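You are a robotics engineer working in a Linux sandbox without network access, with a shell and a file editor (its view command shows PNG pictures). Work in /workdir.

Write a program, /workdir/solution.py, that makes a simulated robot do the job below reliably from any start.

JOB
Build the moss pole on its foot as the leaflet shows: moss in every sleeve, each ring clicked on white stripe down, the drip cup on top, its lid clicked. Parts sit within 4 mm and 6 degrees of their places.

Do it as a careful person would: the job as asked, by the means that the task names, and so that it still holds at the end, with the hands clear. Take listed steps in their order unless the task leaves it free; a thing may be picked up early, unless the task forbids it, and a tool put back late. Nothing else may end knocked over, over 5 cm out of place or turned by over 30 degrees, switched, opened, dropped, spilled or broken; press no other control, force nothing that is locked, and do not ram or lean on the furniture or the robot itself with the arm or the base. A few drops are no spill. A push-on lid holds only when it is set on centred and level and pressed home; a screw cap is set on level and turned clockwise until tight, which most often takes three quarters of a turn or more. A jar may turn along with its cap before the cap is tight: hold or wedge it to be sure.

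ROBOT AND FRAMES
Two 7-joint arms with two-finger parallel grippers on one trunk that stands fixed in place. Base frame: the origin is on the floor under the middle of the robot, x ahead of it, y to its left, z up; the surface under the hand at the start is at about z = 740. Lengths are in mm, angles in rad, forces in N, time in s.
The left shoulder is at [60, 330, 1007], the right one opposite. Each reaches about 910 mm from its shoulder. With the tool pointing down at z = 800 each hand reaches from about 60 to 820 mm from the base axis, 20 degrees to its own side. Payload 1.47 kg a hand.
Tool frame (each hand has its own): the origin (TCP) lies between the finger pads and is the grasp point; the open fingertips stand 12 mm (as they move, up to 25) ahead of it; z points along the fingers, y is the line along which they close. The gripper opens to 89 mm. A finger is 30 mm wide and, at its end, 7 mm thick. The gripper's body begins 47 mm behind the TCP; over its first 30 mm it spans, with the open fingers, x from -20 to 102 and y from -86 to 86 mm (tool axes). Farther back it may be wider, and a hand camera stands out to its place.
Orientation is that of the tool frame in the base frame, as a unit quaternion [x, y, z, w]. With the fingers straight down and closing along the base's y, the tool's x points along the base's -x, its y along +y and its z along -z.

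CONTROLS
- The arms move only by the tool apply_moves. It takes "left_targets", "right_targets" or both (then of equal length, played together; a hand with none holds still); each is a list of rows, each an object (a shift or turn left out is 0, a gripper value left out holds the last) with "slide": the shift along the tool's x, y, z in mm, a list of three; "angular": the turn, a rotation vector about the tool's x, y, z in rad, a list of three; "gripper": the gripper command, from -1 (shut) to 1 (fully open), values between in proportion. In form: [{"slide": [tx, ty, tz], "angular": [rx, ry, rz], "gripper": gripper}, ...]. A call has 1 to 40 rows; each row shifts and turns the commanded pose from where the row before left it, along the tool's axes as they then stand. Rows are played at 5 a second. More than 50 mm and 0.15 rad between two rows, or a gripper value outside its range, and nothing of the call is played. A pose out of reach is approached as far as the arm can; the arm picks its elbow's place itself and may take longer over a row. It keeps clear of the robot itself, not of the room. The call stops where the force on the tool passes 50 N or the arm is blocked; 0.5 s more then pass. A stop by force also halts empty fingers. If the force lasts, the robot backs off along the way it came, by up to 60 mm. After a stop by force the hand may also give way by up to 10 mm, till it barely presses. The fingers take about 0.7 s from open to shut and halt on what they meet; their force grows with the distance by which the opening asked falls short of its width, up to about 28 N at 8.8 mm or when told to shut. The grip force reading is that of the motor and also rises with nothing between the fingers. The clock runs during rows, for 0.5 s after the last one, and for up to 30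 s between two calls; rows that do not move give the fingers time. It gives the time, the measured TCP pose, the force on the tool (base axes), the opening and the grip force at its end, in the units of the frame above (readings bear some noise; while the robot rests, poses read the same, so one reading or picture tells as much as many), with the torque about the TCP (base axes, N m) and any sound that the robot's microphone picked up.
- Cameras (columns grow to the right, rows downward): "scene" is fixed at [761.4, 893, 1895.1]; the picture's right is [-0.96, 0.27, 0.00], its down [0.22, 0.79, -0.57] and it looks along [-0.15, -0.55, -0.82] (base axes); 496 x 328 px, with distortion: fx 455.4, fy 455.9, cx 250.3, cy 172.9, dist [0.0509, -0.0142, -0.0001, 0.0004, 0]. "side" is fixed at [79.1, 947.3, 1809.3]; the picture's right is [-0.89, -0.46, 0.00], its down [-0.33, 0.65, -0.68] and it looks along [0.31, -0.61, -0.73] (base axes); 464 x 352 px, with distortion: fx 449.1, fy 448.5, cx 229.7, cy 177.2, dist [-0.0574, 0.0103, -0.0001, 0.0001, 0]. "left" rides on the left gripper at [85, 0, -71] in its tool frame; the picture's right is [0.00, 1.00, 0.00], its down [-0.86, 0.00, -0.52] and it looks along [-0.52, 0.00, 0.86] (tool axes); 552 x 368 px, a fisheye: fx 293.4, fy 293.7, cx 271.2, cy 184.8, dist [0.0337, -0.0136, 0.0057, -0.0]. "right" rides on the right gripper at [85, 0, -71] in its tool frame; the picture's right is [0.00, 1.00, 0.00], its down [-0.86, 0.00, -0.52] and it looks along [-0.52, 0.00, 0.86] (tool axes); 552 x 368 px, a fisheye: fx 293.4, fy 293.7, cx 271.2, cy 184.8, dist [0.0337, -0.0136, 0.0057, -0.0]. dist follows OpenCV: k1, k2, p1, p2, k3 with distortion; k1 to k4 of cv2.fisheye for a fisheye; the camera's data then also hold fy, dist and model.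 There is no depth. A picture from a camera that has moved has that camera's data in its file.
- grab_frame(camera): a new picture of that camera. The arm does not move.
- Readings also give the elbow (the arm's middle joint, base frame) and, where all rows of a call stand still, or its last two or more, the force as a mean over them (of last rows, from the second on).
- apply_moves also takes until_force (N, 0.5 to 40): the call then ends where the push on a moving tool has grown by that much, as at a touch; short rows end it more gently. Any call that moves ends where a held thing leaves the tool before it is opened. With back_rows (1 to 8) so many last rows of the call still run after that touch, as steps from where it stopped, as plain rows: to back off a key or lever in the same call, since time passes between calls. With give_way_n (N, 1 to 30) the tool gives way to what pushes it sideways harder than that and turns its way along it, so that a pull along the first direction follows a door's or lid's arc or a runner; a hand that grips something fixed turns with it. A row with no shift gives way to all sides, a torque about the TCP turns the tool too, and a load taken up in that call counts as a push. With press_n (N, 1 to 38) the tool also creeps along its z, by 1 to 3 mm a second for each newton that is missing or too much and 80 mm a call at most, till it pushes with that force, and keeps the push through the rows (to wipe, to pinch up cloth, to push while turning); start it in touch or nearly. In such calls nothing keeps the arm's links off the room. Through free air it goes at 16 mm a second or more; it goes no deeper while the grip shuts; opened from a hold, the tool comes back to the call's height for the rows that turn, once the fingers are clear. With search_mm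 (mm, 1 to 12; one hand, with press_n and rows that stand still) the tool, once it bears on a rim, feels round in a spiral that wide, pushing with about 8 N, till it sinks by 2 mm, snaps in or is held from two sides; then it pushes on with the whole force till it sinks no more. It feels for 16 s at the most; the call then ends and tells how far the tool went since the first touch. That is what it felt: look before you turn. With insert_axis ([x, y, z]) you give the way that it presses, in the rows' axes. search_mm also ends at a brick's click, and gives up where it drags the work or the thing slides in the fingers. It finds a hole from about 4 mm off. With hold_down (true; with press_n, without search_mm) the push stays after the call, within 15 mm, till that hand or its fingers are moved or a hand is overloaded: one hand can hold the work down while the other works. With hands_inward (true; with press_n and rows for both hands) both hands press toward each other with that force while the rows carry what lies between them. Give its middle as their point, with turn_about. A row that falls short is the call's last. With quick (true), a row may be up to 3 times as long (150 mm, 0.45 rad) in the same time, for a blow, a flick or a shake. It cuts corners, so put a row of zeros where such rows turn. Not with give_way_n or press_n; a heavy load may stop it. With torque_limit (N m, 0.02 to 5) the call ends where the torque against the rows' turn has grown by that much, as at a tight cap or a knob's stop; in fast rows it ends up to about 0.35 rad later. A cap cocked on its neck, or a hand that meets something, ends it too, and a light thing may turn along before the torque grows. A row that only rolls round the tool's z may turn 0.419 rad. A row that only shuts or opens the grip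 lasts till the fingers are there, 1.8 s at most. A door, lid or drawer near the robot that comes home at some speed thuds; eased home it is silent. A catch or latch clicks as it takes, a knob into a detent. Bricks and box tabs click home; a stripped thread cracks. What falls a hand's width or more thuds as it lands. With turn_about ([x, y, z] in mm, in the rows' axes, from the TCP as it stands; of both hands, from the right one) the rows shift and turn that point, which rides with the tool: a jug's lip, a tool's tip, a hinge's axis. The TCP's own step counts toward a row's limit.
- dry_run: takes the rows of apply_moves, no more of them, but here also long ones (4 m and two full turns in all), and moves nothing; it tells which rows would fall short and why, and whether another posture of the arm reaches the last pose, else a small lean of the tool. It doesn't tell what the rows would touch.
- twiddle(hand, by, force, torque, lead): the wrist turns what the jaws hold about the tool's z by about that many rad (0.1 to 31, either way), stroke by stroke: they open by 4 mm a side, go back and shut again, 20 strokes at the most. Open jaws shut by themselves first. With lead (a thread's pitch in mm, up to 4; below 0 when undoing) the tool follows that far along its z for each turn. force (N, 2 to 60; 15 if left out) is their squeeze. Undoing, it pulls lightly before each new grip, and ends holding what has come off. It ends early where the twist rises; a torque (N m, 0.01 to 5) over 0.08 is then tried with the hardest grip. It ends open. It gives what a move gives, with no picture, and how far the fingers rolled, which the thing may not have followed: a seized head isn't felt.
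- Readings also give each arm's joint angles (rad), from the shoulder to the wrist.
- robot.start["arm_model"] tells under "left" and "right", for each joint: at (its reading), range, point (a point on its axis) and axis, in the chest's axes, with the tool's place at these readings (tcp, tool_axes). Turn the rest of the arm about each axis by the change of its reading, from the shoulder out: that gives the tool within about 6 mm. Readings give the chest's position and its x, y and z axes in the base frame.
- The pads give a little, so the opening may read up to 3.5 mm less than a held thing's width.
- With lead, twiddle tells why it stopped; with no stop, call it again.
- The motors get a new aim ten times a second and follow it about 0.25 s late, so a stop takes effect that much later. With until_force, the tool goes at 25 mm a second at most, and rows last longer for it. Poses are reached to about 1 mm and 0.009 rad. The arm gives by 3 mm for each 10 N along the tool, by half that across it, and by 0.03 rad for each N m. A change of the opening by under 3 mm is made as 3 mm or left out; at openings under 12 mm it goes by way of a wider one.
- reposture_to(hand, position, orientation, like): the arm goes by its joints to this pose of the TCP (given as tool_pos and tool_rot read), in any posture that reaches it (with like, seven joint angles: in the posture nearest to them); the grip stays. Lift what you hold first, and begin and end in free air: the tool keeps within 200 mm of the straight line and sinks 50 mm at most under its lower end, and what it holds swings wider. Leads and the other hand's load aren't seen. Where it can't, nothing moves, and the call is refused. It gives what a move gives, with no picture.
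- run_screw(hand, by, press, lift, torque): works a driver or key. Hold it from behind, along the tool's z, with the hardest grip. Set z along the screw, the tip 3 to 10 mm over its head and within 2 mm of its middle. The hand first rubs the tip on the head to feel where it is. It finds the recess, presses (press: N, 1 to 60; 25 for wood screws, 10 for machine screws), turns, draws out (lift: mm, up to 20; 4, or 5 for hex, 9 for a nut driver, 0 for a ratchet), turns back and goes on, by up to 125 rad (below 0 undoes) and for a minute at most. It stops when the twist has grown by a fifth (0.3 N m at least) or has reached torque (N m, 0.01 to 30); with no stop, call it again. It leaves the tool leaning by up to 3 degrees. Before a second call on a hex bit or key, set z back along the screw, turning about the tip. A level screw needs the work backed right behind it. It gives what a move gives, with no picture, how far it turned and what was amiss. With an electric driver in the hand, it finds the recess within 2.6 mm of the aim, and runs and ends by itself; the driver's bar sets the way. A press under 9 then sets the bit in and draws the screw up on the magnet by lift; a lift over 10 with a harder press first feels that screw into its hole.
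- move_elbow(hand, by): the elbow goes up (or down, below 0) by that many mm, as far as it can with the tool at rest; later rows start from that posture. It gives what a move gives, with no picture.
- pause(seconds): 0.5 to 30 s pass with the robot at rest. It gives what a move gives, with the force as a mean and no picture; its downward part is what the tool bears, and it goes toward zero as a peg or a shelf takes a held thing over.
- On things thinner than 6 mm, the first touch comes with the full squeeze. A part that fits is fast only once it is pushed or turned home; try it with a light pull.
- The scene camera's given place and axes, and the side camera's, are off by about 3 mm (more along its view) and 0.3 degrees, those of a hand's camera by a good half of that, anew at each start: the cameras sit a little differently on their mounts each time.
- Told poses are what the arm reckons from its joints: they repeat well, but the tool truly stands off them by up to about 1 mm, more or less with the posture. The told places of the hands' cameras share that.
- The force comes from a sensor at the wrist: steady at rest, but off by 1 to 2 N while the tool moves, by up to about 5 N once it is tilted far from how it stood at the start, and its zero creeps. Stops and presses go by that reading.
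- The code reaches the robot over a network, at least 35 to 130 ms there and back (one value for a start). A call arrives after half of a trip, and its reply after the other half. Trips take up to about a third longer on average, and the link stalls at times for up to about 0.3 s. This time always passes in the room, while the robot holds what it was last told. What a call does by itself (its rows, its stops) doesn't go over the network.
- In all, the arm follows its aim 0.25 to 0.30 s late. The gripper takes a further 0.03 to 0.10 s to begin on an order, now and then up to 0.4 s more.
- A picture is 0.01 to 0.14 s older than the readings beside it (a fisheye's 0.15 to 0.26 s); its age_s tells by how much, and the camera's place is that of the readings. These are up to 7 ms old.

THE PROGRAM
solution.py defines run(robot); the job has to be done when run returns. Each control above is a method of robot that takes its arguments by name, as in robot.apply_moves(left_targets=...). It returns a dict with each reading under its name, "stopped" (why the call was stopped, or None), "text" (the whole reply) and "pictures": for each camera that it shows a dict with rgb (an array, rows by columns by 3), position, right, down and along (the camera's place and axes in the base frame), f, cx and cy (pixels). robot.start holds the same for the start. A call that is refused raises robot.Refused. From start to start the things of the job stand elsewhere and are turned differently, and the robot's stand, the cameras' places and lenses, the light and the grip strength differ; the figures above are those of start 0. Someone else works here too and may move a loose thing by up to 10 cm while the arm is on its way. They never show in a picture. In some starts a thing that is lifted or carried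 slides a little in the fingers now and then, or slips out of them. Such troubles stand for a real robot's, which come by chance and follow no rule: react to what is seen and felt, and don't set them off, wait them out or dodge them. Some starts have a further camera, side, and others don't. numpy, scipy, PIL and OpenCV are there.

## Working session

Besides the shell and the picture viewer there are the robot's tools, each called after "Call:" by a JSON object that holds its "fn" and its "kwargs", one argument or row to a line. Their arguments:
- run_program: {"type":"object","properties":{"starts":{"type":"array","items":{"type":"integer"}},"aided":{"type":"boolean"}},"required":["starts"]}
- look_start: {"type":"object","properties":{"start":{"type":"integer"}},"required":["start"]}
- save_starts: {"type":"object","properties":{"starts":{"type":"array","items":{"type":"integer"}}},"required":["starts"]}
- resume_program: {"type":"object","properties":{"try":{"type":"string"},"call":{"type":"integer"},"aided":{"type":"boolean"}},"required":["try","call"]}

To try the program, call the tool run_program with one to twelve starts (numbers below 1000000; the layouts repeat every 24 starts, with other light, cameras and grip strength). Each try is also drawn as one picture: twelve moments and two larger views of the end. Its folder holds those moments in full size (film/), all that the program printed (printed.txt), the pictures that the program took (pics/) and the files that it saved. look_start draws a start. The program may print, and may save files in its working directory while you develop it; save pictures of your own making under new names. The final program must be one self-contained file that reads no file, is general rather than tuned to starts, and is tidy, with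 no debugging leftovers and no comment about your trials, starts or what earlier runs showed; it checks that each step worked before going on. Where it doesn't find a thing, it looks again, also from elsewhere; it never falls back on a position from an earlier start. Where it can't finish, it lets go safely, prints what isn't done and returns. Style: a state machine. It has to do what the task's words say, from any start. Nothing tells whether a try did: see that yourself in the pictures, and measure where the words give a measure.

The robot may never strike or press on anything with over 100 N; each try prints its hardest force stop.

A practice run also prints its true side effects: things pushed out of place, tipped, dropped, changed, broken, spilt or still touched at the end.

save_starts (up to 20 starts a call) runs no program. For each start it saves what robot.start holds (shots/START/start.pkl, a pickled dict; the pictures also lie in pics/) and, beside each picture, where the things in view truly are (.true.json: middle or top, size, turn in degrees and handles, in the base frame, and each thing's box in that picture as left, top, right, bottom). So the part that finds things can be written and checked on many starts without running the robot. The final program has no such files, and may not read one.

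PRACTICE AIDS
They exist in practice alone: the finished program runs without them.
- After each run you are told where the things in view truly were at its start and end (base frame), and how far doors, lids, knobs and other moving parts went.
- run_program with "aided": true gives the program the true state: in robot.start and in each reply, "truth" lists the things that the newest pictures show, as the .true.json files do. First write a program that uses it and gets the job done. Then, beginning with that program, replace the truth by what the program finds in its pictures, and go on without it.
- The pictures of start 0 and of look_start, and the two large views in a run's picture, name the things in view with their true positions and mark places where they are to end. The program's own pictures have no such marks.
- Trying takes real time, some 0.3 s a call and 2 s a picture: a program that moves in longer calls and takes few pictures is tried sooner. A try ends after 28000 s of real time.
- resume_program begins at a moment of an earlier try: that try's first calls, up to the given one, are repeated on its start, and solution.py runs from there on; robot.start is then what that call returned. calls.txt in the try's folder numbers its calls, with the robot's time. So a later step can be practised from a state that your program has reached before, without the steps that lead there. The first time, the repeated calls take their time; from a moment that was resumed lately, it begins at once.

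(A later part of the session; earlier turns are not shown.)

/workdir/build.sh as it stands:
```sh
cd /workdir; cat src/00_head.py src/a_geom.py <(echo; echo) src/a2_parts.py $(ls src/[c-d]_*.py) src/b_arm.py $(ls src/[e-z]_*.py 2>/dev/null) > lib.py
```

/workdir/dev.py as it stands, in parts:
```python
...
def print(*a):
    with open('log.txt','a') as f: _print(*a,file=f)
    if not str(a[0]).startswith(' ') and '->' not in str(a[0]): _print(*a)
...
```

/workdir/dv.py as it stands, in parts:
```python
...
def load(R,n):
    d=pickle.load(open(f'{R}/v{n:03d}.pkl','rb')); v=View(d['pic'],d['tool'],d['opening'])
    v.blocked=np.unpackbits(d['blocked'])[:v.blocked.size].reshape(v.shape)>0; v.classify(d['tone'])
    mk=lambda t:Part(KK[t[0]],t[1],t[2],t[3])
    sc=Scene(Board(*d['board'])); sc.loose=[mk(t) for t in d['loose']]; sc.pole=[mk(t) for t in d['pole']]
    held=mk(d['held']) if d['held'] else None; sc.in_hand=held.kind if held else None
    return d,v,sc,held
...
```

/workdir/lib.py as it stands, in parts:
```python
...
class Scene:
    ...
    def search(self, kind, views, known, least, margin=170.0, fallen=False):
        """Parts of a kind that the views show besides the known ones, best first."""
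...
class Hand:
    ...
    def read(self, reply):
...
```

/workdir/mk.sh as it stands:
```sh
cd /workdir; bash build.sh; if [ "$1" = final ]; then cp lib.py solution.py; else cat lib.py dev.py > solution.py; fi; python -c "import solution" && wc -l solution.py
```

```bash
cd /workdir; cat src/g_build.py; cat dev.py
```

```text
# --------------------------------------------------------------------------------------------
# The job
# --------------------------------------------------------------------------------------------

TOUCH_FORCE = 5.0
CLICK_FORCE = 25.0
PRESS_FORCE = 30.0
MOST_SETBACKS = 14  # for one step of the leaflet
VIEWPOINTS = ((380, 200), (330, 460), (500, 330), (300, 280), (480, 90), (480, 500))


class State(Enum):
    SURVEY = auto()
    CHOOSE = auto()
    APPROACH = auto()
    GRASP = auto()
    CARRY = auto()
    AIM = auto()
    SEAT = auto()
    PRESS = auto()
    CHECK = auto()
    SET_DOWN = auto()
    RECOVER = auto()
    FINISH = auto()
    GIVE_UP = auto()


class Builder:
    """The state machine. Each state has a method of its name that returns the next state."""

    def __init__(self, robot):
        self.hands = [Hand(robot, name) for name in HANDS]
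        self.scene = Scene(Board(np.array([450.0, -40.0]), np.eye(2)))
        self.planner = Planner(self.scene, self.hands)
        self.first_views = [(hand, View(robot.start["pictures"][hand.name], hand.tool, hand.opening))
                            for hand in self.hands]
        for hand, view in self.first_views:
            self.block_robot(hand, view)
        self.tones = {hand: np.array([0.3, -0.35, -0.7]) for hand in self.hands}
        self.plan = self.hand = self.rim = self.seat_pose = self.seat_centre = None
        self.setbacks = self.unfound = 0
        self.trouble, self.doubts = "", []

    def run(self):
        state = State.SURVEY
        while state is not None:
            state = getattr(self, state.name.lower())()

    def setback(self, trouble, state):
        """Notes what went wrong and goes back to a state, unless that has happened too often."""
        print(f"Step {len(self.scene.pole)}: {trouble}.")
        self.trouble, self.setbacks = trouble, self.setbacks + 1
        return state if self.setbacks <= MOST_SETBACKS else State.GIVE_UP

    # Looking and moving

    def block_robot(self, hand, view):
        other = self.planner.other(hand)
        centres, radii = arm_balls(other.arm, other.joints[None], other.opening, other.held)
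        view.block_balls(centres[0], radii + 12)

    def classify(self, hand, view):
        held = [hand.held.moved(hand.tool)] if hand.held else []
        tone = view.board_tone(self.scene.board, self.scene.parts + held)
        if tone is not None:
            self.tones[hand] = tone
        view.classify(self.tones[hand])

    def look(self, hand):
        view = hand.look()
        self.block_robot(hand, view)
        self.classify(hand, view)
        return view

    def go(self, hand, posture):
        """Takes a hand to a posture by a clear way; tells whether it got there."""
        for _ in range(3):
            if np.abs(hand.joints - posture).max() < 0.05:
                return True
            start = hand.joints
            for way in islice(self.planner.ways(hand, posture), 8):
                if all(hand.reposture(waypoint) and not hand.lost_load for waypoint in way):
                    return True
                if hand.lost_load:
                    return False
                if np.abs(hand.joints - start).max() > 0.05:
                    break
            else:
                return False
        return False

    def park(self, hand):
        parked = self.planner.parked[hand]
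        return self.go(hand, parked) or (hand.rise(60) and self.go(hand, parked))

    def go_to_stop(self, stops):
        """Takes the working hand to the best of the stops that it can get to."""
        hand = self.hand
        if stops is not None:
            for index in np.argsort(stops.costs + travel_time(hand.joints, stops.postures))[:6]:
                if self.go(hand, stops.postures[index]):
                    return stops.tools[index]
                if hand.lost_load:
                    break
        return None

    def measure_load(self, view):
        """Finds how the held part sits in the fingers, and hides it in the view."""
        hand, slack = self.hand, (4, 4, 4, 0.08)
        part, quality = fit(hand.held.moved(hand.tool), [view], slack=slack)
        if quality < 0.8:
            pad = fingertip(hand.opening) * UP
            for down, aside, tilt in product((0, 6, 13), (-7, 0, 7), (-0.22, 0, 0.22)):
                swing = turn([0, 1, 0], tilt)
                guess = hand.held.moved(pose(pad - swing @ pad + [aside, 0, down], swing))
                other, other_quality = fit(guess.moved(hand.tool), [view], slack=(8, 8, 8, 0.15))
                if other_quality > quality + 0.08:
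                    part, quality = other, other_quality
        if quality > 0.45:
            held = part.moved(np.linalg.inv(hand.tool))
            hand.held = held.centred(held.middle, unit(held.axis * [1, 0, 1]))
        view.blocked |= view.parts_mask([hand.held.moved(hand.tool)], grow=3)

    def measure_socket(self, view):
        """The part that takes the next one, as this view shows it; None if it is not seen."""
        socket, best = self.scene.socket, (None, 0.45)
        for shift in ((0, 0), (6, 0), (-6, 0), (0, 6), (0, -6)):
            found = fit(socket.moved(pose([*shift, 0])), [view], self.scene.others(socket), (8, 8, 3, 0.02))
            best = max(best, found, key=lambda result: result[1])
            if best[1] > GOOD_FIT:
                break
        return best[0]

    def let_go(self):
        self.hand.grip(finger_opening(self.hand.held.kind))
        self.hand.held = self.scene.in_hand = None

    def downward(self):
        return (-UP @ self.hand.tool[:3, :3]).tolist()

    # The states

    def survey(self):
        """Looks over the table from one viewpoint after another until everything is found."""
        scene, taken, self.first_views = self.scene, self.first_views, []
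        for count, (x, y) in enumerate(VIEWPOINTS, 1):
            for hand in sorted(self.hands, key=lambda h: h.arm.outward * h.tool[1, 3]):
                if self.go(hand, self.planner.viewpoint(hand, x, y, 1130 if len(scene.pole) < 8 else 1170)):
                    taken.append((hand, self.look(hand)))
            views = [view for _, view in taken]
            if not scene.pole:
                for _ in range(2):
                    for hand, view in taken:
                        self.classify(hand, view)
                    scene.board = find_board(views) or scene.board
            if count > 1 and scene.find_foot(views):
                scene.loose = []
                scene.find_missing(views, margin=170.0 if count == 2 else 300.0)
                if scene.unfound == 0:
                    break
        self.unfound = scene.unfound
        if not scene.pole:
            return self.setback("the foot is not to be seen", State.GIVE_UP)
        if self.hand and self.hand.held:
            return State.CARRY
        if not any(part.kind is scene.steps_left[0] for part in scene.loose):
            return self.setback(f"no {scene.steps_left[0].name} is to be seen", State.GIVE_UP)
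        return State.CHOOSE

    def choose(self):
        """Picks a hand, a part and a grasp, and takes the hand over that part."""
        if not self.scene.steps_left:
            return State.FINISH
        if self.scene.unfound > self.unfound:
            return State.SURVEY
        self.unfound = self.scene.unfound
        for plan in islice(self.planner.choices(), 12):
            if self.park(self.planner.other(plan.hand)) and self.go(plan.hand, plan.posture):
                self.plan, self.hand = plan, plan.hand
                return State.APPROACH
        return self.setback(f"there is no clear way to a {self.scene.steps_left[0].name}", State.SURVEY)

    def approach(self):
        """Looks at the part from close by and brings the open fingers down round it."""
        hand, plan = self.hand, self.plan
        self.scene.update(self.look(hand), wanted=self.scene.nearest(plan.part))
        part = self.scene.nearest(plan.part)
        if part is None or np.linalg.norm(part.middle - plan.part.middle) > 20:
            return self.setback(f"the {plan.part.kind.name} is not where it was seen", State.CHOOSE)
        grasp, opening = plan.grasp_of(part), finger_opening(part.kind)
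        if angle_between(part.axis, plan.part.axis) > 0.15 or not self.planner.can_slide(hand, grasp, opening, [part]):
            return self.setback(f"the {part.kind.name} needs another grasp", State.CHOOSE)
        self.plan = replace(plan, part=part, grasp=grasp)
        above = shifted(grasp, (hand.aim[2, 3] - grasp[2, 3]) * UP)
        if not hand.slide((above, 10), (grasp, 10), opening=opening, until_force=TOUCH_FORCE):
            hand.slide((above, 20), opening=opening)
            hand.grip(FULL_OPENING)
            return self.setback("the fingers met something on their way down", State.APPROACH)
        return State.GRASP

    def grasp(self):
        """Closes the fingers if the part is still between them, and lifts it."""
        hand, part = self.hand, self.plan.part
        hover = self.planner.hover_heights(self.plan.grasp)
        seen, quality = fit(part, [self.look(hand)], self.scene.others(part), slack=(8, 8, 4, 0.12))
        off = seen.middle - part.middle
        if quality > 0.4 and np.hypot(*off[:2]) < 7 and abs(off[2]) < 8 and angle_between(seen.axis, part.axis) < 0.15:
            hand.grip(0)
            if abs(hand.opening - part.kind.width) < 4.5:
                held = seen.moved(np.linalg.inv(hand.tool))
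                hand.held = held.centred(held.middle * [1, 0, 1], unit(held.axis * [1, 0, 1]))
                hand.misread, hand.snapped = float(np.clip(off @ part.axis, -5, 5)), False
                self.scene.loose.remove(part)
                self.scene.in_hand = part.kind
                hand.rise(CLEAR_HEIGHT - part.lowest)
                return State.RECOVER if hand.lost_load else State.SET_DOWN if self.plan.relay else State.CARRY
            hand.grip(finger_opening(part.kind))
        elif quality > GOOD_FIT:
            self.scene.loose[self.scene.loose.index(part)] = self.scene.rested(seen)
        hand.rise(hover)
        hand.grip(FULL_OPENING)
        return self.setback(f"the {part.kind.name} is not between the fingers", State.APPROACH)

    def carry(self):
        """Takes the held part to where it and the pole's top are both in view."""
        hand = self.hand
        if hand.fits_on_pole and self.park(self.planner.other(hand)):
            if self.go_to_stop(self.planner.pole_stops(hand, hand.held)) is not None:
                return State.AIM
        if hand.lost_load:
            return State.RECOVER
        return self.setback(f"the {hand.held.kind.name} cannot go on the pole as it is held", State.SET_DOWN)

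    def aim(self):
        """Measures the held part and the pole in one picture, and lines the one up over the other."""
        hand, scene = self.hand, self.scene
        view, expected = self.look(hand), scene.socket
        if hand.lost_load:
            return State.RECOVER
        self.measure_load(view)
        scene.update(view)
        socket = self.measure_socket(view)
        if socket is None:
            return self.setback("the pole's top is not to be seen", State.SURVEY)
        scene.move_pole((socket.top - scene.socket.top) * [1, 1, 0])
        held = hand.held.moved(hand.tool)
        if np.linalg.norm(scene.socket.top - expected.top) > 15 or held.lean > 0.12 or not hand.fits_on_pole:
            return self.setback("the part or the pole has shifted", State.CARRY)
        axes = turn_onto(held.axis, UP) @ hand.tool[:3, :3]
        self.rim = socket.top
        self.seat_pose = pose(self.rim - held.kind.sink * UP - axes @ hand.held.base, axes)
        hand.slide((shifted(self.seat_pose, (held.kind.sink + LOOK_GAP - 5) * UP), 15))
        return State.RECOVER if hand.lost_load else State.SEAT

    def seat(self):
        """Lowers the part into the pole, feels for the opening if need be, and pushes it home."""
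        hand, kind = self.hand, self.hand.held.kind

        def height():
            return hand.tool[2, 3] - self.seat_pose[2, 3] - kind.drop

        def lower(start, *stages, force=TOUCH_FORCE):
            legs = [(shifted(start, (left - height()) * UP), step) for left, step in stages]
            return hand.slide(*legs, until_force=force)

        hand.rest()
        amiss = (self.rim - hand.held.moved(hand.tool).base) * [1, 1, 0]
        rim, end = kind.sink - kind.drop, 0.0 if kind.drop else -9.0
        free = lower(shifted(hand.aim, amiss), (height() - 3, 5), (rim + 4, 5), (max(rim - 6, 0), 2), (end, 3))
        if not free and not hand.lost_load and rim + 6 > height() > 4:
            hand.play([{}] * 3, press_n=9, search_mm=4, insert_axis=self.downward())
            hand.aim = hand.tool
            if 4 < height() < rim - 2:
                free = lower(hand.aim, (end, 3), force=2 * TOUCH_FORCE)
        if hand.lost_load:
            return State.RECOVER
        if height() > 4 or (free and not kind.drop):
            hand.rise(rim + LOOK_GAP - height())
            return self.setback(f"the {kind.name} did not find its seat", State.CARRY)
        if kind.clicks and not hand.snapped:
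            lower(hand.aim, (height() - 18, 1.5), force=CLICK_FORCE)
            hand.slide((hand.tool, 10))
        self.seat_centre = placed(hand.tool, hand.held.middle * [1, 0, 1])
        self.let_go()
        return State.PRESS if kind.clicks and not hand.snapped else State.CHECK

    def press(self):
        """Pushes a ring home on its shelf, or the lid on its knob, with the shut fingers."""
        hand, place = self.hand, self.scene.next_place()
        height = place.at(RING_SHELF[1])[2] if place.kind is RING else place.top[2]
        axes = hand.tool[:3, :3]
        touching = pose(np.append(self.seat_centre[:2], height + 3) - fingertip(0) * axes[:, 2], axes)
        above = shifted(touching, (place.top[2] + 12 - height) * UP)
        hand.rise(above[2, 3] - hand.aim[2, 3])
        hand.grip(0)
        hand.slide((above, 10), (shifted(touching, 4 * UP), 3), (shifted(touching, -26 * UP), 1.5),
                   until_force=PRESS_FORCE)
        hand.slide((above, 10))
        if not hand.snapped:
            self.doubts.append(f"the {place.kind.name} of step {len(self.scene.pole)} was not heard to click")
        return State.CHECK

    def check(self):
        """Draws the hand back and looks whether the part sits on the pole."""
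        hand, place = self.hand, self.scene.next_place()
        hand.rise(max(place.top[2] + 50 - hand.aim[2, 3], 30))
        hand.grip(FULL_OPENING)
        view = self.look(hand)
        if not self.scene.shows_seated([view]):
            return self.setback(f"the {place.kind.name} is not seen in its place", State.SURVEY)
        self.scene.pole.append(place)
        self.scene.update(view)
        self.setbacks = 0
        return State.CHOOSE

    def set_down(self):
        """Stands the held part on a free spot of the board, to take it anew."""
        hand = self.hand
        tool = self.go_to_stop(self.planner.spot_stops(hand, hand.held))
        if hand.lost_load:
            return State.RECOVER
        if tool is None:
            return self.setback(f"there is no room to put the {hand.held.kind.name} down", State.GIVE_UP)
        planned, view = hand.held.moved(tool), self.look(hand)
        self.measure_load(view)
        self.scene.update(view)
        axes = turn_onto(tool[:3, :3] @ hand.held.axis, planned.axis) @ tool[:3, :3]
        tool = pose(planned.middle - axes @ hand.held.middle, axes)
        if (min(part.distance(planned.middle) for part in self.scene.parts) < planned.kind.radius + 15
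                or not self.planner.can_slide(hand, tool, hand.opening, [])):
            return self.setback("the spot is not free", State.SET_DOWN)
        hand.slide((shifted(tool, 60 * UP), 20))
        hand.slide((shifted(tool, 8 * UP), 5), (shifted(tool, -8 * UP), 2), until_force=TOUCH_FORCE)
        if hand.lost_load:
            return State.RECOVER
        self.scene.loose.append(self.scene.rested(hand.held.moved(hand.tool)))
        self.let_go()
        hand.rise(self.planner.hover_heights(hand.aim))
        hand.grip(FULL_OPENING)
        self.scene.update(self.look(hand))
        self.setbacks += 1
        return State.CHOOSE if self.setbacks <= MOST_SETBACKS else State.GIVE_UP

    def recover(self):
        """Opens the empty hand and looks for the part that has left it."""
        hand, kind = self.hand, self.hand.held.kind
        hand.held = self.scene.in_hand = None
        hand.rise(max(CLEAR_HEIGHT + 60 - hand.aim[2, 3], 40))
        hand.grip(FULL_OPENING)
        return self.setback(f"the {kind.name} has slipped out of the fingers", State.SURVEY)

    def finish(self):
        for hand in self.hands:
            self.park(hand)
        print("Not sure: " + "; ".join(self.doubts) + "." if self.doubts else "The moss pole is built.")

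    def give_up(self):
        """Puts down what is held, takes the hands away and tells what is left to do."""
        self.setbacks = 0
        while self.hand and self.hand.held and self.set_down() is State.SET_DOWN:
            pass
        for hand in self.hands:
            if not hand.held:
                self.park(hand)
        left = ", ".join(kind.name for kind in self.scene.steps_left)
        print(f"Not done, because {self.trouble}. Still to go on the pole: {left}.")


def run(robot):
    Builder(robot).run()


# ---- practice logging (not part of the final program) ----
import pickle as _pk, time as _tm, traceback as _tb
_print=print
def print(*a):
    with open('log.txt','a') as f: _print(*a,file=f)
    if not str(a[0]).startswith(' ') and '->' not in str(a[0]): _print(*a)
_L={'n':0,'clock':0,'truth':None,'force':None}
def _f(v,d=1): return np.round(np.asarray(v,float),d).tolist()
def _p(p): return None if p is None else f"{p.kind.name}{_f(p.middle)}/{np.degrees(p.lean):.0f}"
_read=Hand.read
def _rd(self,reply):
    _read(self,reply); _L['clock']=reply.get('clock',0); _L['force']=reply.get(self.name+'_ft_force')
    ex=[l for l in reply.get('text','').split('\n') if l.startswith('heard') or 'since the first touch' in l]
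    if self.stopped or ex: print(f"      !{_L['clock']} {self.name} at {_f(self.tool[:3,3])} F{_L['force']} w{self.opening}",str(self.stopped).split(':')[-1].split(';')[0][:60],ex)
Hand.read=_rd
class _R:
    def __init__(s,r): s.r=r
    def __getattr__(s,n): return getattr(s.r,n)
    def reposture_to(s,**k):
        try: return s.r.reposture_to(**k)
        except s.r.Refused as e: print('      refused',str(e)[:200]); raise
def run(robot):
    try: Builder(_R(robot)).run()
    except Exception: print(_tb.format_exc())
_sl=Hand.slide
def _sli(self,*legs,**k):
    r=_sl(self,*legs,**k)
    if r and k.get('until_force',0)>20: print(f"      push end {_f(self.tool[:3,3])} F{_L['force']}")
    return r
Hand.slide=_sli
_rep=Hand.reposture
def _rp(self,q):
    ok=_rep(self,q)
    if not ok or np.abs(self.joints-q).max()>.12: print('      reposture',self.name,ok,_f(self.arm.tools(q[None])[0,:3,3],0),_f(q,2),_f(self.joints-q,2))
    return ok
Hand.reposture=_rp
def _hl(self):
    self.rest(); r=self.robot.grab_frame(camera=self.name); _L['pic']=dict(r['pictures'][self.name]); _L['truth']=r.get('truth')
    return View(_L['pic'],self.tool,self.opening)
Hand.look=_hl
_look=Builder.look
def _lk(self,hand):
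    v=_look(self,hand); _L['n']+=1; sc=self.scene; o=self.planner.other(hand)
    pp=lambda p:(p.kind.name,p.base,p.axis,p.sunk)
    _pk.dump(dict(pic=_L['pic'],truth=_L['truth'],hand=hand.name,tool=hand.tool,opening=hand.opening,blocked=np.packbits(v.blocked),tone=self.tones[hand],joints=hand.joints,other=o.joints,
        held=pp(hand.held) if hand.held else None,loose=[pp(p) for p in sc.loose],pole=[pp(p) for p in sc.pole],board=(sc.board.middle,sc.board.axes),state=_L['state']),open(f"v{_L['n']:03d}.pkl",'wb'))
    return v
Builder.look=_lk
_fit=fit
def fit(*a,**k):
    r=_fit(*a,**k); _L['fits'].append(r); return r
_L['fits']=[]
def _wrap(name):
    f=getattr(Builder,name)
    def g(self):
        _L['state']=name; t=_tm.process_time(); _L['fits']=[]; r=f(self); h=self.hand; sc=self.scene; x=''
        if name=='survey': x=f"board{_f(sc.board.middle)} "+' '.join(_p(p) for p in sc.parts)
        if name=='choose' and r is State.APPROACH: p=self.plan; x=f"{h.name} {_p(p.part)} relay={p.relay} cost{p.cost:.1f} z{_f(p.grasp[:3,2],2)} q{_f(p.posture,1)}"
        if name=='approach': x=_p(self.plan.part)
        if name in('grasp','check') and _L['fits']: x=f"{_p(_L['fits'][0][0])} q{_L['fits'][0][1]:.2f}"
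        if name in('grasp','aim','seat') and h.held: x+=f" held{_f(h.held.base)} tilt{np.degrees(h.held.axis[0]):.1f} w{h.opening}"
        if name=='aim' and _L['fits']: x+=f" qh{_L['fits'][0][1]:.2f} n{len(_L['fits'])} rim{_f(self.rim) if self.rim is not None else None} qs{_L['fits'][-1][1]:.2f} seat{_f(self.seat_pose[:3,3]) if self.seat_pose is not None else None}"
        if name=='seat': x+=f" at{_f(h.tool[:3,3])} snapped={h.snapped}"
        print(f"{_L['clock']:6.1f} v{_L['n']} {name}->{r.name if r else None} cpu{_tm.process_time()-t:.1f} {x}")
        return r
    setattr(Builder,name,g)
for _s in State: _wrap(_s.name.lower())
```

```bash
cd /workdir; bash mk.sh; cat t_survey.py; (OMP_NUM_THREADS=1 python t_survey.py $(seq 0 11) > /tmp/a.txt 2>&1 &  OMP_NUM_THREADS=1 python t_survey.py $(seq 12 23) > /tmp/b.txt 2>&1; wait); cat /tmp/a.txt /tmp/b.txt | cut -c1-200; nproc
```

```text
1719 solution.py
from dv import *
import os
def views_of(s):
    R=[r for r in glob.glob(f'runs/0*_start{s}') if int(r[5:8]) in (8,9,10)][0]
    st=pickle.load(open(f'shots/{s}/start.pkl','rb'))
    class Rb: start=st
    b=Builder(Rb); taken=list(b.first_views); T={}
    for n in range(1,5):
        d,v,sc,held=load(R,n); taken.append(([h for h in b.hands if h.name==d['hand']][0],v))
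        for t in d['truth']: T[(t['name'],tuple(t['centre']))]=t
    return b,taken,list(T.values())
def compare(parts,T,verbose=False):
    TP=[t for t in T if t['name'].split()[-1] in KN]; msg=[]; used=set(); worst=0
    for t in TP:
        k=KN[t['name'].split()[-1]]; c=np.array(t['centre']); cand=[p for p in parts if p.kind is k]
        p=min(cand,key=lambda p:np.linalg.norm(p.middle-c),default=None)
        if p is None or np.linalg.norm(p.middle-c)>15: msg.append(f"MISS {k.name}{c} t{t['tilt']}"); continue
        used.add(id(p)); worst=max(worst,np.linalg.norm(p.middle-c))
        if abs(np.degrees(p.lean)-t['tilt'])>5: msg.append(f"TILT {k.name}{c} {t['tilt']} vs {np.degrees(p.lean):.0f}")
        if t['tilt']>80: msg.append(f"({k.name} axis {p.axis.round(2)})")
    msg+=[f"FALSE {p.kind.name}{p.middle.round()}/{np.degrees(p.lean):.0f}" for p in parts if id(p) not in used]
    return f"worst {worst:.1f} "+'; '.join(msg)
if __name__=='__main__':
  for s in map(int,sys.argv[1:]) if len(sys.argv)>1 else range(24):
    b,taken,T=views_of(s); scene=b.scene; views=[v for _,v in taken]; t0=time.process_time()
    for _ in range(2):
        for hand,view in taken: b.classify(hand,view)
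        scene.board=find_board(views) or scene.board
    scene.find_foot(views); scene.find_missing(views)
    print(s,'%.1fs'%(time.process_time()-t0),compare(scene.parts,T),flush=True)
0 3.7s worst 1.8 (moss axis [ 0.05  1.   -0.  ])
1 2.8s worst 5.2 
2 3.0s worst 2.1 
3 3.7s worst 5.0 
4 3.8s worst 4.8 (moss axis [-0.04  1.    0.  ])
5 3.6s worst 3.2 
6 3.3s worst 4.5 
7 3.6s worst 2.8 
8 3.3s worst 2.2 
9 3.9s worst 2.7 (moss axis [ 0.01  1.   -0.  ])
10 3.9s worst 2.6 
11 3.8s worst 2.5 
12 3.8s worst 2.1 
13 3.5s worst 4.4 
14 5.2s worst 2.5 (sleeve axis [-0.01  1.   -0.  ])
15 2.9s worst 2.1 
16 3.2s worst 2.1 
17 3.6s worst 2.7 
18 3.3s worst 2.5 
19 4.6s worst 2.9 (sleeve axis [ 0.  1. -0.]); (moss axis [ 0.07  1.   -0.  ])
20 3.4s worst 1.9 
21 3.6s worst 3.9 
22 3.3s worst 3.1 
23 3.8s worst 2.1 
2
```

```bash
cd /workdir; ls runs | tail -30 | tr '\n' ' '; ls runs/012_start6 | grep -v pkl | tr '\n' ' '; cat lg.sh; cat dv.py | head -50; cut -c1-220 runs/012_start6/log.txt | head -60
```

```text
009_start12 009_start2 009_start3 009_start4 009_start5 009_start6 009_start7 009_start8 009_start9 010_start13 010_start15 010_start16 010_start17 010_start18 010_start19 010_start20 010_start21 010_start22 010_start23 011_start0 011_start14 011_start3 012_start10 012_start2 012_start4 012_start5 012_start6 012_start7 012_start8 012_start9 calls.txt film film.png log.txt pics printed.txt solution.py # brief log: only the noteworthy lines
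for f in "$@"; do echo "== $f"; grep -vE "approach->GRASP|carry->AIM|grasp->CARRY|check->CHOOSE|aim->SEAT|seat->CHECK|relay=False|the force on the tool changed|refused|reposture .* False|survey->CHOOSE cpu.* v4" runs/$f/log.txt | cut -c1-190; done
from tv import *
import sys
KK={k.name:k for k in (FOOT,SLEEVE,MOSS,RING,CUP,LID)}
def load(R,n):
    d=pickle.load(open(f'{R}/v{n:03d}.pkl','rb')); v=View(d['pic'],d['tool'],d['opening'])
    v.blocked=np.unpackbits(d['blocked'])[:v.blocked.size].reshape(v.shape)>0; v.classify(d['tone'])
    mk=lambda t:Part(KK[t[0]],t[1],t[2],t[3])
    sc=Scene(Board(*d['board'])); sc.loose=[mk(t) for t in d['loose']]; sc.pole=[mk(t) for t in d['pole']]
    held=mk(d['held']) if d['held'] else None; sc.in_hand=held.kind if held else None
    return d,v,sc,held
def rundir(a):
    a=str(a).split(':'); return glob.glob(f'runs/{int(a[0]):03d}_start'+(a[1] if len(a)>1 else '*'))[0]
if __name__=='__main__':
    R=rundir(sys.argv[1]); ims=[]; mode=sys.argv[2]
    for n in map(int,sys.argv[3:]):
        d,v,sc,held=load(R,n); P=[p for p in sc.parts if p.sunk<p.kind.height]+([held.moved(d['tool'])] if held else [])
        if 'o' in mode or 'r' in mode:
            im=draw(v,P if 'o' in mode else [],sc=1,others=P); cv2.putText(im,f"{n} {d['state']}",(3,14),0,.5,(0,0,255),1); ims.append(im)
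        if 'm' in mode: ims.append(marks(v))
    mosaic(ims,3 if len(ims)>4 and len(ims)%3==0 or len(ims)==3 or len(ims)==5 else 2 if len(ims)>1 else 1)
  24.0 v4 survey->CHOOSE cpu5.9 board[480.0, -44.0] sleeve[626.3, -13.4, 791.5]/0 sleeve[498.9, 292.9, 791.5]/0 sleeve[372.0, -4.9, 791.5]/0 moss[361.1, 220.7, 788.5]/0 moss[385.2, 71.2, 788.5]/0 moss[412.5, 138.3, 788.5
  34.6 v4 choose->APPROACH cpu4.0 left sleeve[626.3, -13.4, 791.5]/0 relay=False cost5.9 z[0.0, 0.0, -1.0] q[0.1, 0.9, 0.8, 1.2, -0.6, 1.3, 2.4]
  39.2 v5 approach->GRASP cpu0.1 sleeve[624.7, -11.3, 791.5]/0
  44.0 v6 grasp->CARRY cpu0.1 sleeve[625.1, -11.5, 791.3]/1 q0.84 held[-0.4, 0.0, 78.2] tilt0.6 w47.6
  45.3 v6 carry->AIM cpu0.1 
  48.1 v7 aim->SEAT cpu0.1  held[-0.5, -3.0, 78.3] tilt-0.3 w47.6 qh0.92 n2 rim[499.3, -61.9, 772.4] qs0.87 seat[502.4, -61.0, 834.6]
      !52.7 left at [503.5, -61.0, 838.8] F[0.9, 0.0, 0.6] w47.6  the force on the tool changed by as much as was asked []
      !69.9 left at [502.8, -60.2, 838.8] F[-2.9, 1.5, 7.4] w47.2 None ['the left tool went since the first touch: [-0.7, 1.1, 0.1]']
      !71.4 left at [502.7, -60.1, 838.8] F[-0.7, -0.5, 1.3] w47.2  the force on the tool changed by as much as was asked []
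Step 1: the sleeve did not find its seat.
  72.5 v7 seat->CARRY cpu0.0  held[-0.5, -3.0, 78.3] tilt-0.3 w47.2 at[503.9, -58.3, 874.9] snapped=False
  74.8 v7 carry->AIM cpu0.3 
  77.6 v8 aim->SEAT cpu0.1  held[-0.3, -3.0, 78.2] tilt-0.9 w47.2 qh0.93 n2 rim[499.6, -59.4, 776.6] qs1.00 seat[502.8, -58.6, 838.8]
      !82.5 left at [502.7, -59.7, 838.6] F[0.0, -0.1, 0.6] w47.2  the force on the tool changed by as much as was asked []
  83.6 v8 seat->CHECK cpu0.0  at[502.7, -59.6, 838.5] snapped=False
  87.0 v9 check->CHOOSE cpu0.1 sleeve[499.7, -59.7, 802.7]/1 q0.83
  96.8 v9 choose->APPROACH cpu4.0 right moss[385.2, 71.2, 788.5]/0 relay=False cost6.5 z[0.0, 0.0, -1.0] q[0.0, 0.4, 1.0, 2.0, -0.4, 1.0, 2.5]
 101.4 v10 approach->GRASP cpu0.1 moss[386.3, 73.5, 788.5]/0
 105.7 v11 grasp->CARRY cpu0.1 moss[385.7, 74.4, 785.0]/0 q0.92 held[-1.1, 0.0, 84.3] tilt0.5 w40.0
 107.1 v11 carry->AIM cpu0.1 
 109.9 v12 aim->SEAT cpu0.1  held[-0.9, 0.6, 84.3] tilt0.3 w40.0 qh0.96 n6 rim[502.4, -61.7, 845.3] qs0.68 seat[503.0, -62.2, 847.6]
 117.9 v12 seat->CHECK cpu0.0  at[503.0, -62.3, 877.0] snapped=False
 121.4 v13 check->CHOOSE cpu0.1 
 130.4 v13 choose->APPROACH cpu3.3 left ring[421.9, -216.4, 763.5]/0 relay=False cost7.7 z[0.0, 0.0, -1.0] q[0.5, 0.9, 0.8, 1.2, -0.6, 1.3, 2.3]
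 136.8 v14 approach->GRASP cpu0.1 ring[420.9, -213.5, 763.5]/0
 141.6 v15 grasp->CARRY cpu0.1 ring[421.1, -213.4, 763.8]/1 q0.94 held[-0.6, 0.0, 25.9] tilt0.6 w55.6
 143.6 v15 carry->AIM cpu0.1 
 147.3 v16 aim->SEAT cpu0.1  held[-0.4, -2.6, 25.2] tilt0.5 w55.6 qh0.97 n2 rim[499.8, -59.3, 845.8] qs0.78 seat[502.4, -59.7, 861.1]
      !151.8 left at [502.3, -59.8, 863.5] F[0.1, 0.3, 0.9] w55.6  the force on the tool changed by as much as was asked []
      !155.1 left at [503.0, -61.4, 859.8] F[-4.7, 4.8, 22.0] w55.6 None ['heard: snap']
      push end [503.0, -61.4, 859.8] F[-4.7, 4.8, 22.0]
 157.2 v16 seat->CHECK cpu0.0  at[502.4, -60.3, 859.3] snapped=True
 160.7 v17 check->CHOOSE cpu0.1 ring[500.1, -59.8, 851.4]/0 q0.98
 165.8 v17 choose->APPROACH cpu2.6 left sleeve[373.1, -3.5, 791.5]/0 relay=False cost6.9 z[0.0, 0.0, -1.0] q[-1.0, -0.3, 1.8, 2.2, 0.4, 0.9, 1.3]
 170.4 v18 approach->GRASP cpu0.1 sleeve[371.4, -0.4, 791.5]/0
 175.3 v19 grasp->CARRY cpu0.1 sleeve[371.1, -0.6, 791.1]/0 q0.86 held[-0.1, 0.0, 77.8] tilt-0.3 w47.6
 177.6 v19 carry->AIM cpu0.1 
 180.4 v20 aim->SEAT cpu0.1  held[-0.5, -1.7, 79.4] tilt0.4 w47.6 qh0.92 n2 rim[504.4, -60.0, 865.6] qs0.92 seat[504.0, -61.6, 929.0]
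      !185.6 left at [503.4, -61.6, 926.7] F[0.1, 0.0, 0.2] w47.6  the force on the tool changed by as much as was asked []
 186.9 v20 seat->CHECK cpu0.0  at[503.4, -61.7, 926.7] snapped=False
 190.3 v21 check->CHOOSE cpu0.1 sleeve[504.9, -60.0, 890.7]/1 q0.78
 199.7 v21 choose->APPROACH cpu3.1 right moss[414.3, 139.9, 788.5]/0 relay=False cost7.5 z[0.0, 0.0, -1.0] q[0.3, 0.6, 0.8, 1.6, -0.4, 1.1, 2.5]
 204.7 v22 approach->GRASP cpu0.1 moss[414.4, 140.8, 788.5]/0
 209.0 v23 grasp->CARRY cpu0.1 moss[414.3, 140.9, 785.8]/1 q0.91 held[-0.9, 0.0, 83.2] tilt1.0 w40.5
 211.3 v23 carry->AIM cpu0.1 
 214.9 v24 aim->SEAT cpu0.1  held[-1.6, 0.9, 83.2] tilt1.5 w40.0 qh0.94 n2 rim[503.1, -62.8, 932.8] qs0.88 seat[504.1, -62.3, 934.1]
 223.2 v24 seat->CHECK cpu0.0  at[504.1, -62.3, 963.7] snapped=False
 226.4 v25 check->CHOOSE cpu0.1 
 235.8 v25 choose->APPROACH cpu2.9 left ring[345.8, -73.1, 763.5]/0 relay=False cost10.1 z[0.0, 0.0, -1.0] q[-1.2, -0.4, 2.1, 2.1, 0.4, 0.9, 0.2]
 242.2 v26 approach->GRASP cpu0.1 ring[349.2, -74.0, 763.5]/0
 246.8 v27 grasp->CARRY cpu0.1 ring[349.4, -74.5, 764.0]/1 q1.00 held[0.8, 0.0, 25.0] tilt0.4 w55.6
      refused it found no way there; nothing moved
      reposture left False [462.0, -22.0, 984.0] [-0.23, 0.39, 1.11, 1.73, -0.37, 1.24, 0.19] [-0.94, -0.77, 0.92, 0.31, 0.79, -0.28, -0.06]
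      refused it found no way there; nothing moved
      reposture left False [462.0, -22.0, 984.0] [-0.23, 0.39, 1.11, 1.73, -0.37, 1.24, 0.19] [-0.7, -0.57, 0.69, 0.24, 0.58, -0.21, -0.04]
      refused it found no way there; nothing moved
      reposture left False [462.0, -22.0, 984.0] [-0.23, 0.39, 1.11, 1.73, -0.37, 1.24, 0.19] [-0.7, -0.57, 0.69, 0.24, 0.58, -0.21, -0.04]
      refused it found no way there; nothing moved
      reposture left False [462.0, -22.0, 984.0] [-0.23, 0.39, 1.11, 1.73, -0.37, 1.24, 0.19] [-0.53, -0.43, 0.53, 0.17, 0.43, -0.16, -0.02]
      refused it found no way there; nothing moved
```

```bash
cd /workdir; cat > t_mis.py <<'E'
import re,glob,sys,numpy as np
for R in sys.argv[1:]:
    L=open(R+'/log.txt').read().split('\n'); out={'left':[], 'right':[]}; hand=None
    for l in L:
        m=re.search(r'choose->APPROACH \S+ (\w+)',l)
        if m: hand=m[1]
        m=re.search(r'approach->GRASP \S+ (\w+)\[(.*?)\]/(\d+)',l)
        if m: k=m[1]; a=np.array(eval(m[2])); t=int(m[3])
        m=re.search(r'grasp->(CARRY|SET_DOWN) \S+ (\w+)\[(.*?)\]',l)
        if m: b=np.array(eval(m[3])); out[hand].append(f"{k[0]}{'*' if t>2 else ''}{b[2]-a[2]:+.1f}")
        m=re.search(r'aim->SEAT.* rim\[(.*?)\]',l)
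        if m:
            z=eval(m[1])[2]; T=np.array([777,846,865,934,953,1022,1041,1075]); out[hand][-1]+=f"({(z-T)[np.argmin(abs(z-T))]:+.1f})"
    print(R[5:], '\n   L',' '.join(out['left']),'\n   R',' '.join(out['right']))
E
python t_mis.py runs/011_* runs/012_*; tail -5 runs/012_start6/printed.txt; head -20 runs/012_start6/calls.txt
```

```text
011_start0 
   L s-2.7(-2.6) s-2.5(-1.5) m-3.1(-0.8) r-1.6(-2.3) s-2.6(-1.2) m*-0.9 m-3.2(-1.3) 
   R m+1.9(+2.5) r+2.7(+1.9) r+2.2(+1.5) c+2.6(+2.3) l+1.9(+2.1)
011_start14 
   L r-0.9(-0.8) m-1.6(+0.1) s*-1.7 s-1.8(-0.5) r*-1.8(-2.3) 
   R s-2.9(-3.2) m-3.4(-0.4) s-2.8(-1.6) r-2.5(-3.0) m-2.9(-2.5) c-2.4(-2.1) l-1.1(-2.1)
011_start3 
   L s+2.5(+2.0) m+2.7(+2.8) r+4.0(+2.5) s+2.2(+3.2) m+2.4(+2.8) 
   R r-1.9(-2.9) s-3.4(-1.8) m-3.6(-1.3) r-1.6(-2.9) c*-1.8 c-1.9(-2.1) l-0.1(-2.2)
012_start10 
   L s-0.2(-0.7) r+0.4(-0.1) s-0.3(+0.6) r*+0.0(-0.6) s+0.0(+0.7) c+0.4(+0.4) l+0.8(+0.6) 
   R m-0.1(+0.7) m-0.1(+0.9) m+1.9(+0.8) r+1.7(+0.3)
012_start2 
   L s-1.6(-0.5) s-1.8(+1.7) m-1.9(-2.0) 
   R s-2.9(-3.1) m-2.7(-0.5) r-2.2(-3.0) m-3.0(-1.1) r-2.1(-3.2) r-2.0(-2.2) c-1.9(-2.0) l-0.9(-2.3)
012_start4 
   L r+1.2(+0.0) s+0.5(+1.4) m*+2.5 c+0.9(+0.3) 
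   R s-0.8(-2.1) m-1.9(-0.4) s-2.0(-1.1) m-2.4(-0.7) r-1.0(-2.1) m-2.1(+0.7) r-0.7(-1.8) l-0.2(-1.4)
012_start5 
   L s-4.0(-2.8) m-3.2(-1.7) r*-2.5(-2.4) s-2.9(-1.8) m-3.2(-3.2) 
   R m-2.6(-1.4) r-1.8(-2.0) s-3.0(+1.7) r-2.3(-2.7) c-2.3(-1.7) l-0.9(-1.9)
012_start6 
   L s-0.2(-4.6)(-0.4) r+0.3(-0.2) s-0.4(+0.6) r+0.5(-0.7) s-0.5(+0.4) c+0.7(+0.5) 
   R m-3.5(-0.7) m-2.7(-1.2) m-2.7(-1.2) r-1.3(-1.7) l-2.1(-1.6)
012_start7 
   L r+1.8(+1.1) r*+2.1(+0.9) m+2.6(+2.4) r+2.4(+1.7) c+3.6 c+2.2(+1.9) 
   R s+0.8(+0.5) m+0.9(+0.7) s+0.8(+1.1) m+0.3(+1.5) s+1.2(+1.3) l-0.2(+0.8)
012_start8 
   L r-1.0(-1.5) s-1.5(-0.5) m-2.1(-0.4) r-0.4(-1.7) r*-1.1(-1.9) 
   R s+0.0(+0.2) m+0.2(+1.0) s+0.3(+0.8) m-0.1(+1.1) c+1.2(+0.7) l+1.4(+1.0)
012_start9 
   L s-3.2(-3.6) m-3.0(-2.0) r-2.3(-3.1) s-3.9(-2.2) m*-3.2 m-2.9(-1.4) 
   R s+0.0(+0.8) m-0.1(+0.9) r+1.0(+0.0) r+1.1(+0.1) c+1.0(+0.6) l+0.4(+0.6)
Step 1: the sleeve did not find its seat.
The moss pole is built.
1 1.5 s reposture_to
2 2.6 s pause
3 2.7 s grab_frame
4 4.3 s reposture_to
5 5.4 s pause
6 5.5 s grab_frame
7 14.4 s reposture_to
8 15.6 s pause
9 15.7 s grab_frame
10 22.8 s reposture_to
11 24.0 s pause
12 24.1 s grab_frame
13 34.6 s reposture_to
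14 35.7 s pause
15 35.8 s grab_frame
16 39.2 s apply_moves
17 40.3 s pause
18 40.5 s grab_frame
19 42.3 s apply_moves
20 44.0 s apply_moves
```

```bash
cd /workdir; cat > t_pole.py <<'E'
import pickle,glob,sys,numpy as np
for R in sys.argv[1:]:
    T={}; foot=None; seen={}
    for f in sorted(glob.glob(R+'/v*.pkl')):
        d=pickle.load(open(f,'rb'))
        for t in d['truth'] or []:
            T[t['name']]=t
            if 'foot' in t['name']: foot=np.array(t['centre'])
        if d['state']=='check' and foot is not None:
            P=[t for t in d['truth'] if np.hypot(*(np.array(t['centre'])-foot)[:2])<8 and t['centre'][2]>770 and t['name'].split()[-1] in ('sleeve','core','ring','cup','lid')]
            seen[f[-7:-4]]=(d['hand'][0],sorted([(t['centre'][2],t['name'].split()[-1][0],(np.array(t['centre'])-foot)[:2].round(1).tolist(),t['tilt']) for t in P]))
    print(R[5:],foot)
    for k,(h,v) in list(seen.items())[-1 if len(sys.argv)>3 else 0:]: print('  ',k,h,' '.join(f"{n}{xy[0]:+.0f}{xy[1]:+.0f}/{t}" for z,n,xy,t in v))
E
python t_pole.py runs/011_* runs/012_*; python t_pole.py runs/012_start6; python - <<'E'
import pickle
d=pickle.load(open('/workdir/runs/012_start6/v017.pkl','rb')); print(d['truth'][:3])
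E
```

```text
011_start0 [454.  46. 763.]
   056 r c+0+1/0 s+0+0/0 r+0+0/0 c+0+0/0 s+1+0/0 r+1+0/0 c+0+0/0 s+1+1/0 r+1+1/0 c+1+0/0 l+1+0/0
011_start14 [323. -69. 763.]
   052 r c+0+1/0 s+0+0/0 r+0+0/0 c+2+0/0 s+1+0/0 r+1+0/0 c+1-1/0 s+1+0/0 r+1+0/0 c+1+0/0 l+1+0/0
011_start3 [ 345. -124.  763.]
   059 r c+2+1/0 s+1+1/0 r+1+1/0 c+1+0/0 s+1+0/0 r+1+0/0 c+2+0/0 s+1+1/0 r+1+1/0 c+2+1/0 l+2+1/0
012_start10 [415.  40. 763.]
   049 l c+0+0/0 s+0+0/0 r+0+0/0 c+1-2/0 s+1-1/0 r+1-1/0 c+2+0/0 s+1+0/0 r+1+0/0 c+2+0/0 l+2+0/0
012_start2 [ 556. -120.  763.]
   048 r c+1+1/0 s+1+1/0 r+1+1/0 c+1-1/0 s+1+0/0 r+1+0/0 c+2+0/0 s+1+0/0 r+1+0/0 c+1+1/0 l+1+1/0
012_start4 [492. -76. 763.]
   056 r c+0-1/0 s+0+0/0 r+0+0/0 c+0+0/0 s+1+0/0 r+1+0/0 c+3+1/0 s+1+1/0 r+2+1/0 c+2+1/0 l+2+1/0
012_start5 [ 499. -172.  763.]
   048 r c+1-1/0 s+0+0/0 r+0+0/0 c+1+0/0 s+0+1/0 r+0+1/0 c+0+3/0 s+1+1/0 r+1+1/0 c+1+2/0 l+1+2/0
012_start6 [503. -61. 763.]
   049 r c+1-1/0 s+0+0/0 r+0+0/0 c+1-2/0 s+1-1/0 r+1-1/0 c+1-2/0 s+1-2/0 r+1-2/0 c+1-1/0 l+1-1/0
012_start7 [435. -53. 763.]
   053 r c+0-1/0 s+0+0/0 r+0+0/0 c+1+0/0 s+1+0/0 r+1+0/0 c+2+1/0 s+1+0/0 r+1+0/0 c+1+0/0 l+1+0/0
012_start8 [490.  14. 763.]
   048 r c+1+0/0 s+1+0/0 r+1+0/0 c+0-1/0 s+1+0/0 r+1+0/0 c+2-1/0 s+1-1/0 r+1-1/0 c+2-1/0 l+2-1/0
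012_start9 [291. -20. 763.]
   052 r c+0-1/0 s+1+0/0 r+1+0/0 c+2+1/0 s+1+0/0 r+1+0/0 c+2+0/0 s+2+0/0 r+2+0/0 c+2+0/0 l+2+0/0
012_start6 [503. -61. 763.]
   009 l s+1+0/0
   013 r c+2-1/0 s+1+0/0
   017 l c+1-1/0 s+0-1/0 r+0-1/0
   021 l c+1-1/0 s+0-1/0 r+0-1/0 s+1-1/0
   025 r c+1-1/0 s+0-1/0 r+0-1/0 c+1-2/0 s+0-1/0
   029 l c+1-1/0 s+0-1/0 r+0-1/0 c+1-2/0 s+0-1/0 r+0-1/0
   033 l c+1-1/0 s+0-1/0 r+0-1/0 c+1-2/0 s+0-2/0 r+0-2/0 s+1-2/0
   037 r c+1-1/0 s+0-1/0 r+0-1/0 c+1-3/0 s+0-2/0 r+0-2/0 c+0-3/0 s+0-2/0
   041 r c+1-1/0 s+0-1/0 r+0-1/0 c+1-2/0 s+1-1/0 r+1-1/0 c+1-2/0 s+1-2/0 r+1-2/0
   045 l c+1-1/0 s+0-1/0 r+0-1/0 c+1-2/0 s+1-1/0 r+1-1/0 c+1-2/0 s+1-2/0 r+1-2/0 c+1-2/0
   049 r c+1-1/0 s+0+0/0 r+0+0/0 c+1-2/0 s+1-1/0 r+1-1/0 c+1-2/0 s+1-2/0 r+1-2/0 c+1-1/0 l+1-1/0
[{'name': 'cast pole foot', 'centre': [503.0, -61.0, 763.0], 'size': [124.0, 124.0, 28.0], 'yaw': -114.0, 'tilt': 0, 'foot_top_z': [749.0, 777.0]}, {'name': 'black mesh sleeve', 'centre': [374.0, -3.0, 791.0], 'size': [48.0, 48.0, 85.0], 'yaw': 162.0, 'tilt': 0, 'foot_top_z': [749.0, 834.0]}, {'name': 'pressed moss core', 'centre': [504.0, -62.0, 803.0], 'size': [40.0, 40.0, 79.0], 'yaw': -28.0, 'tilt': 0, 'foot_top_z': [764.0, 843.0]}]
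```

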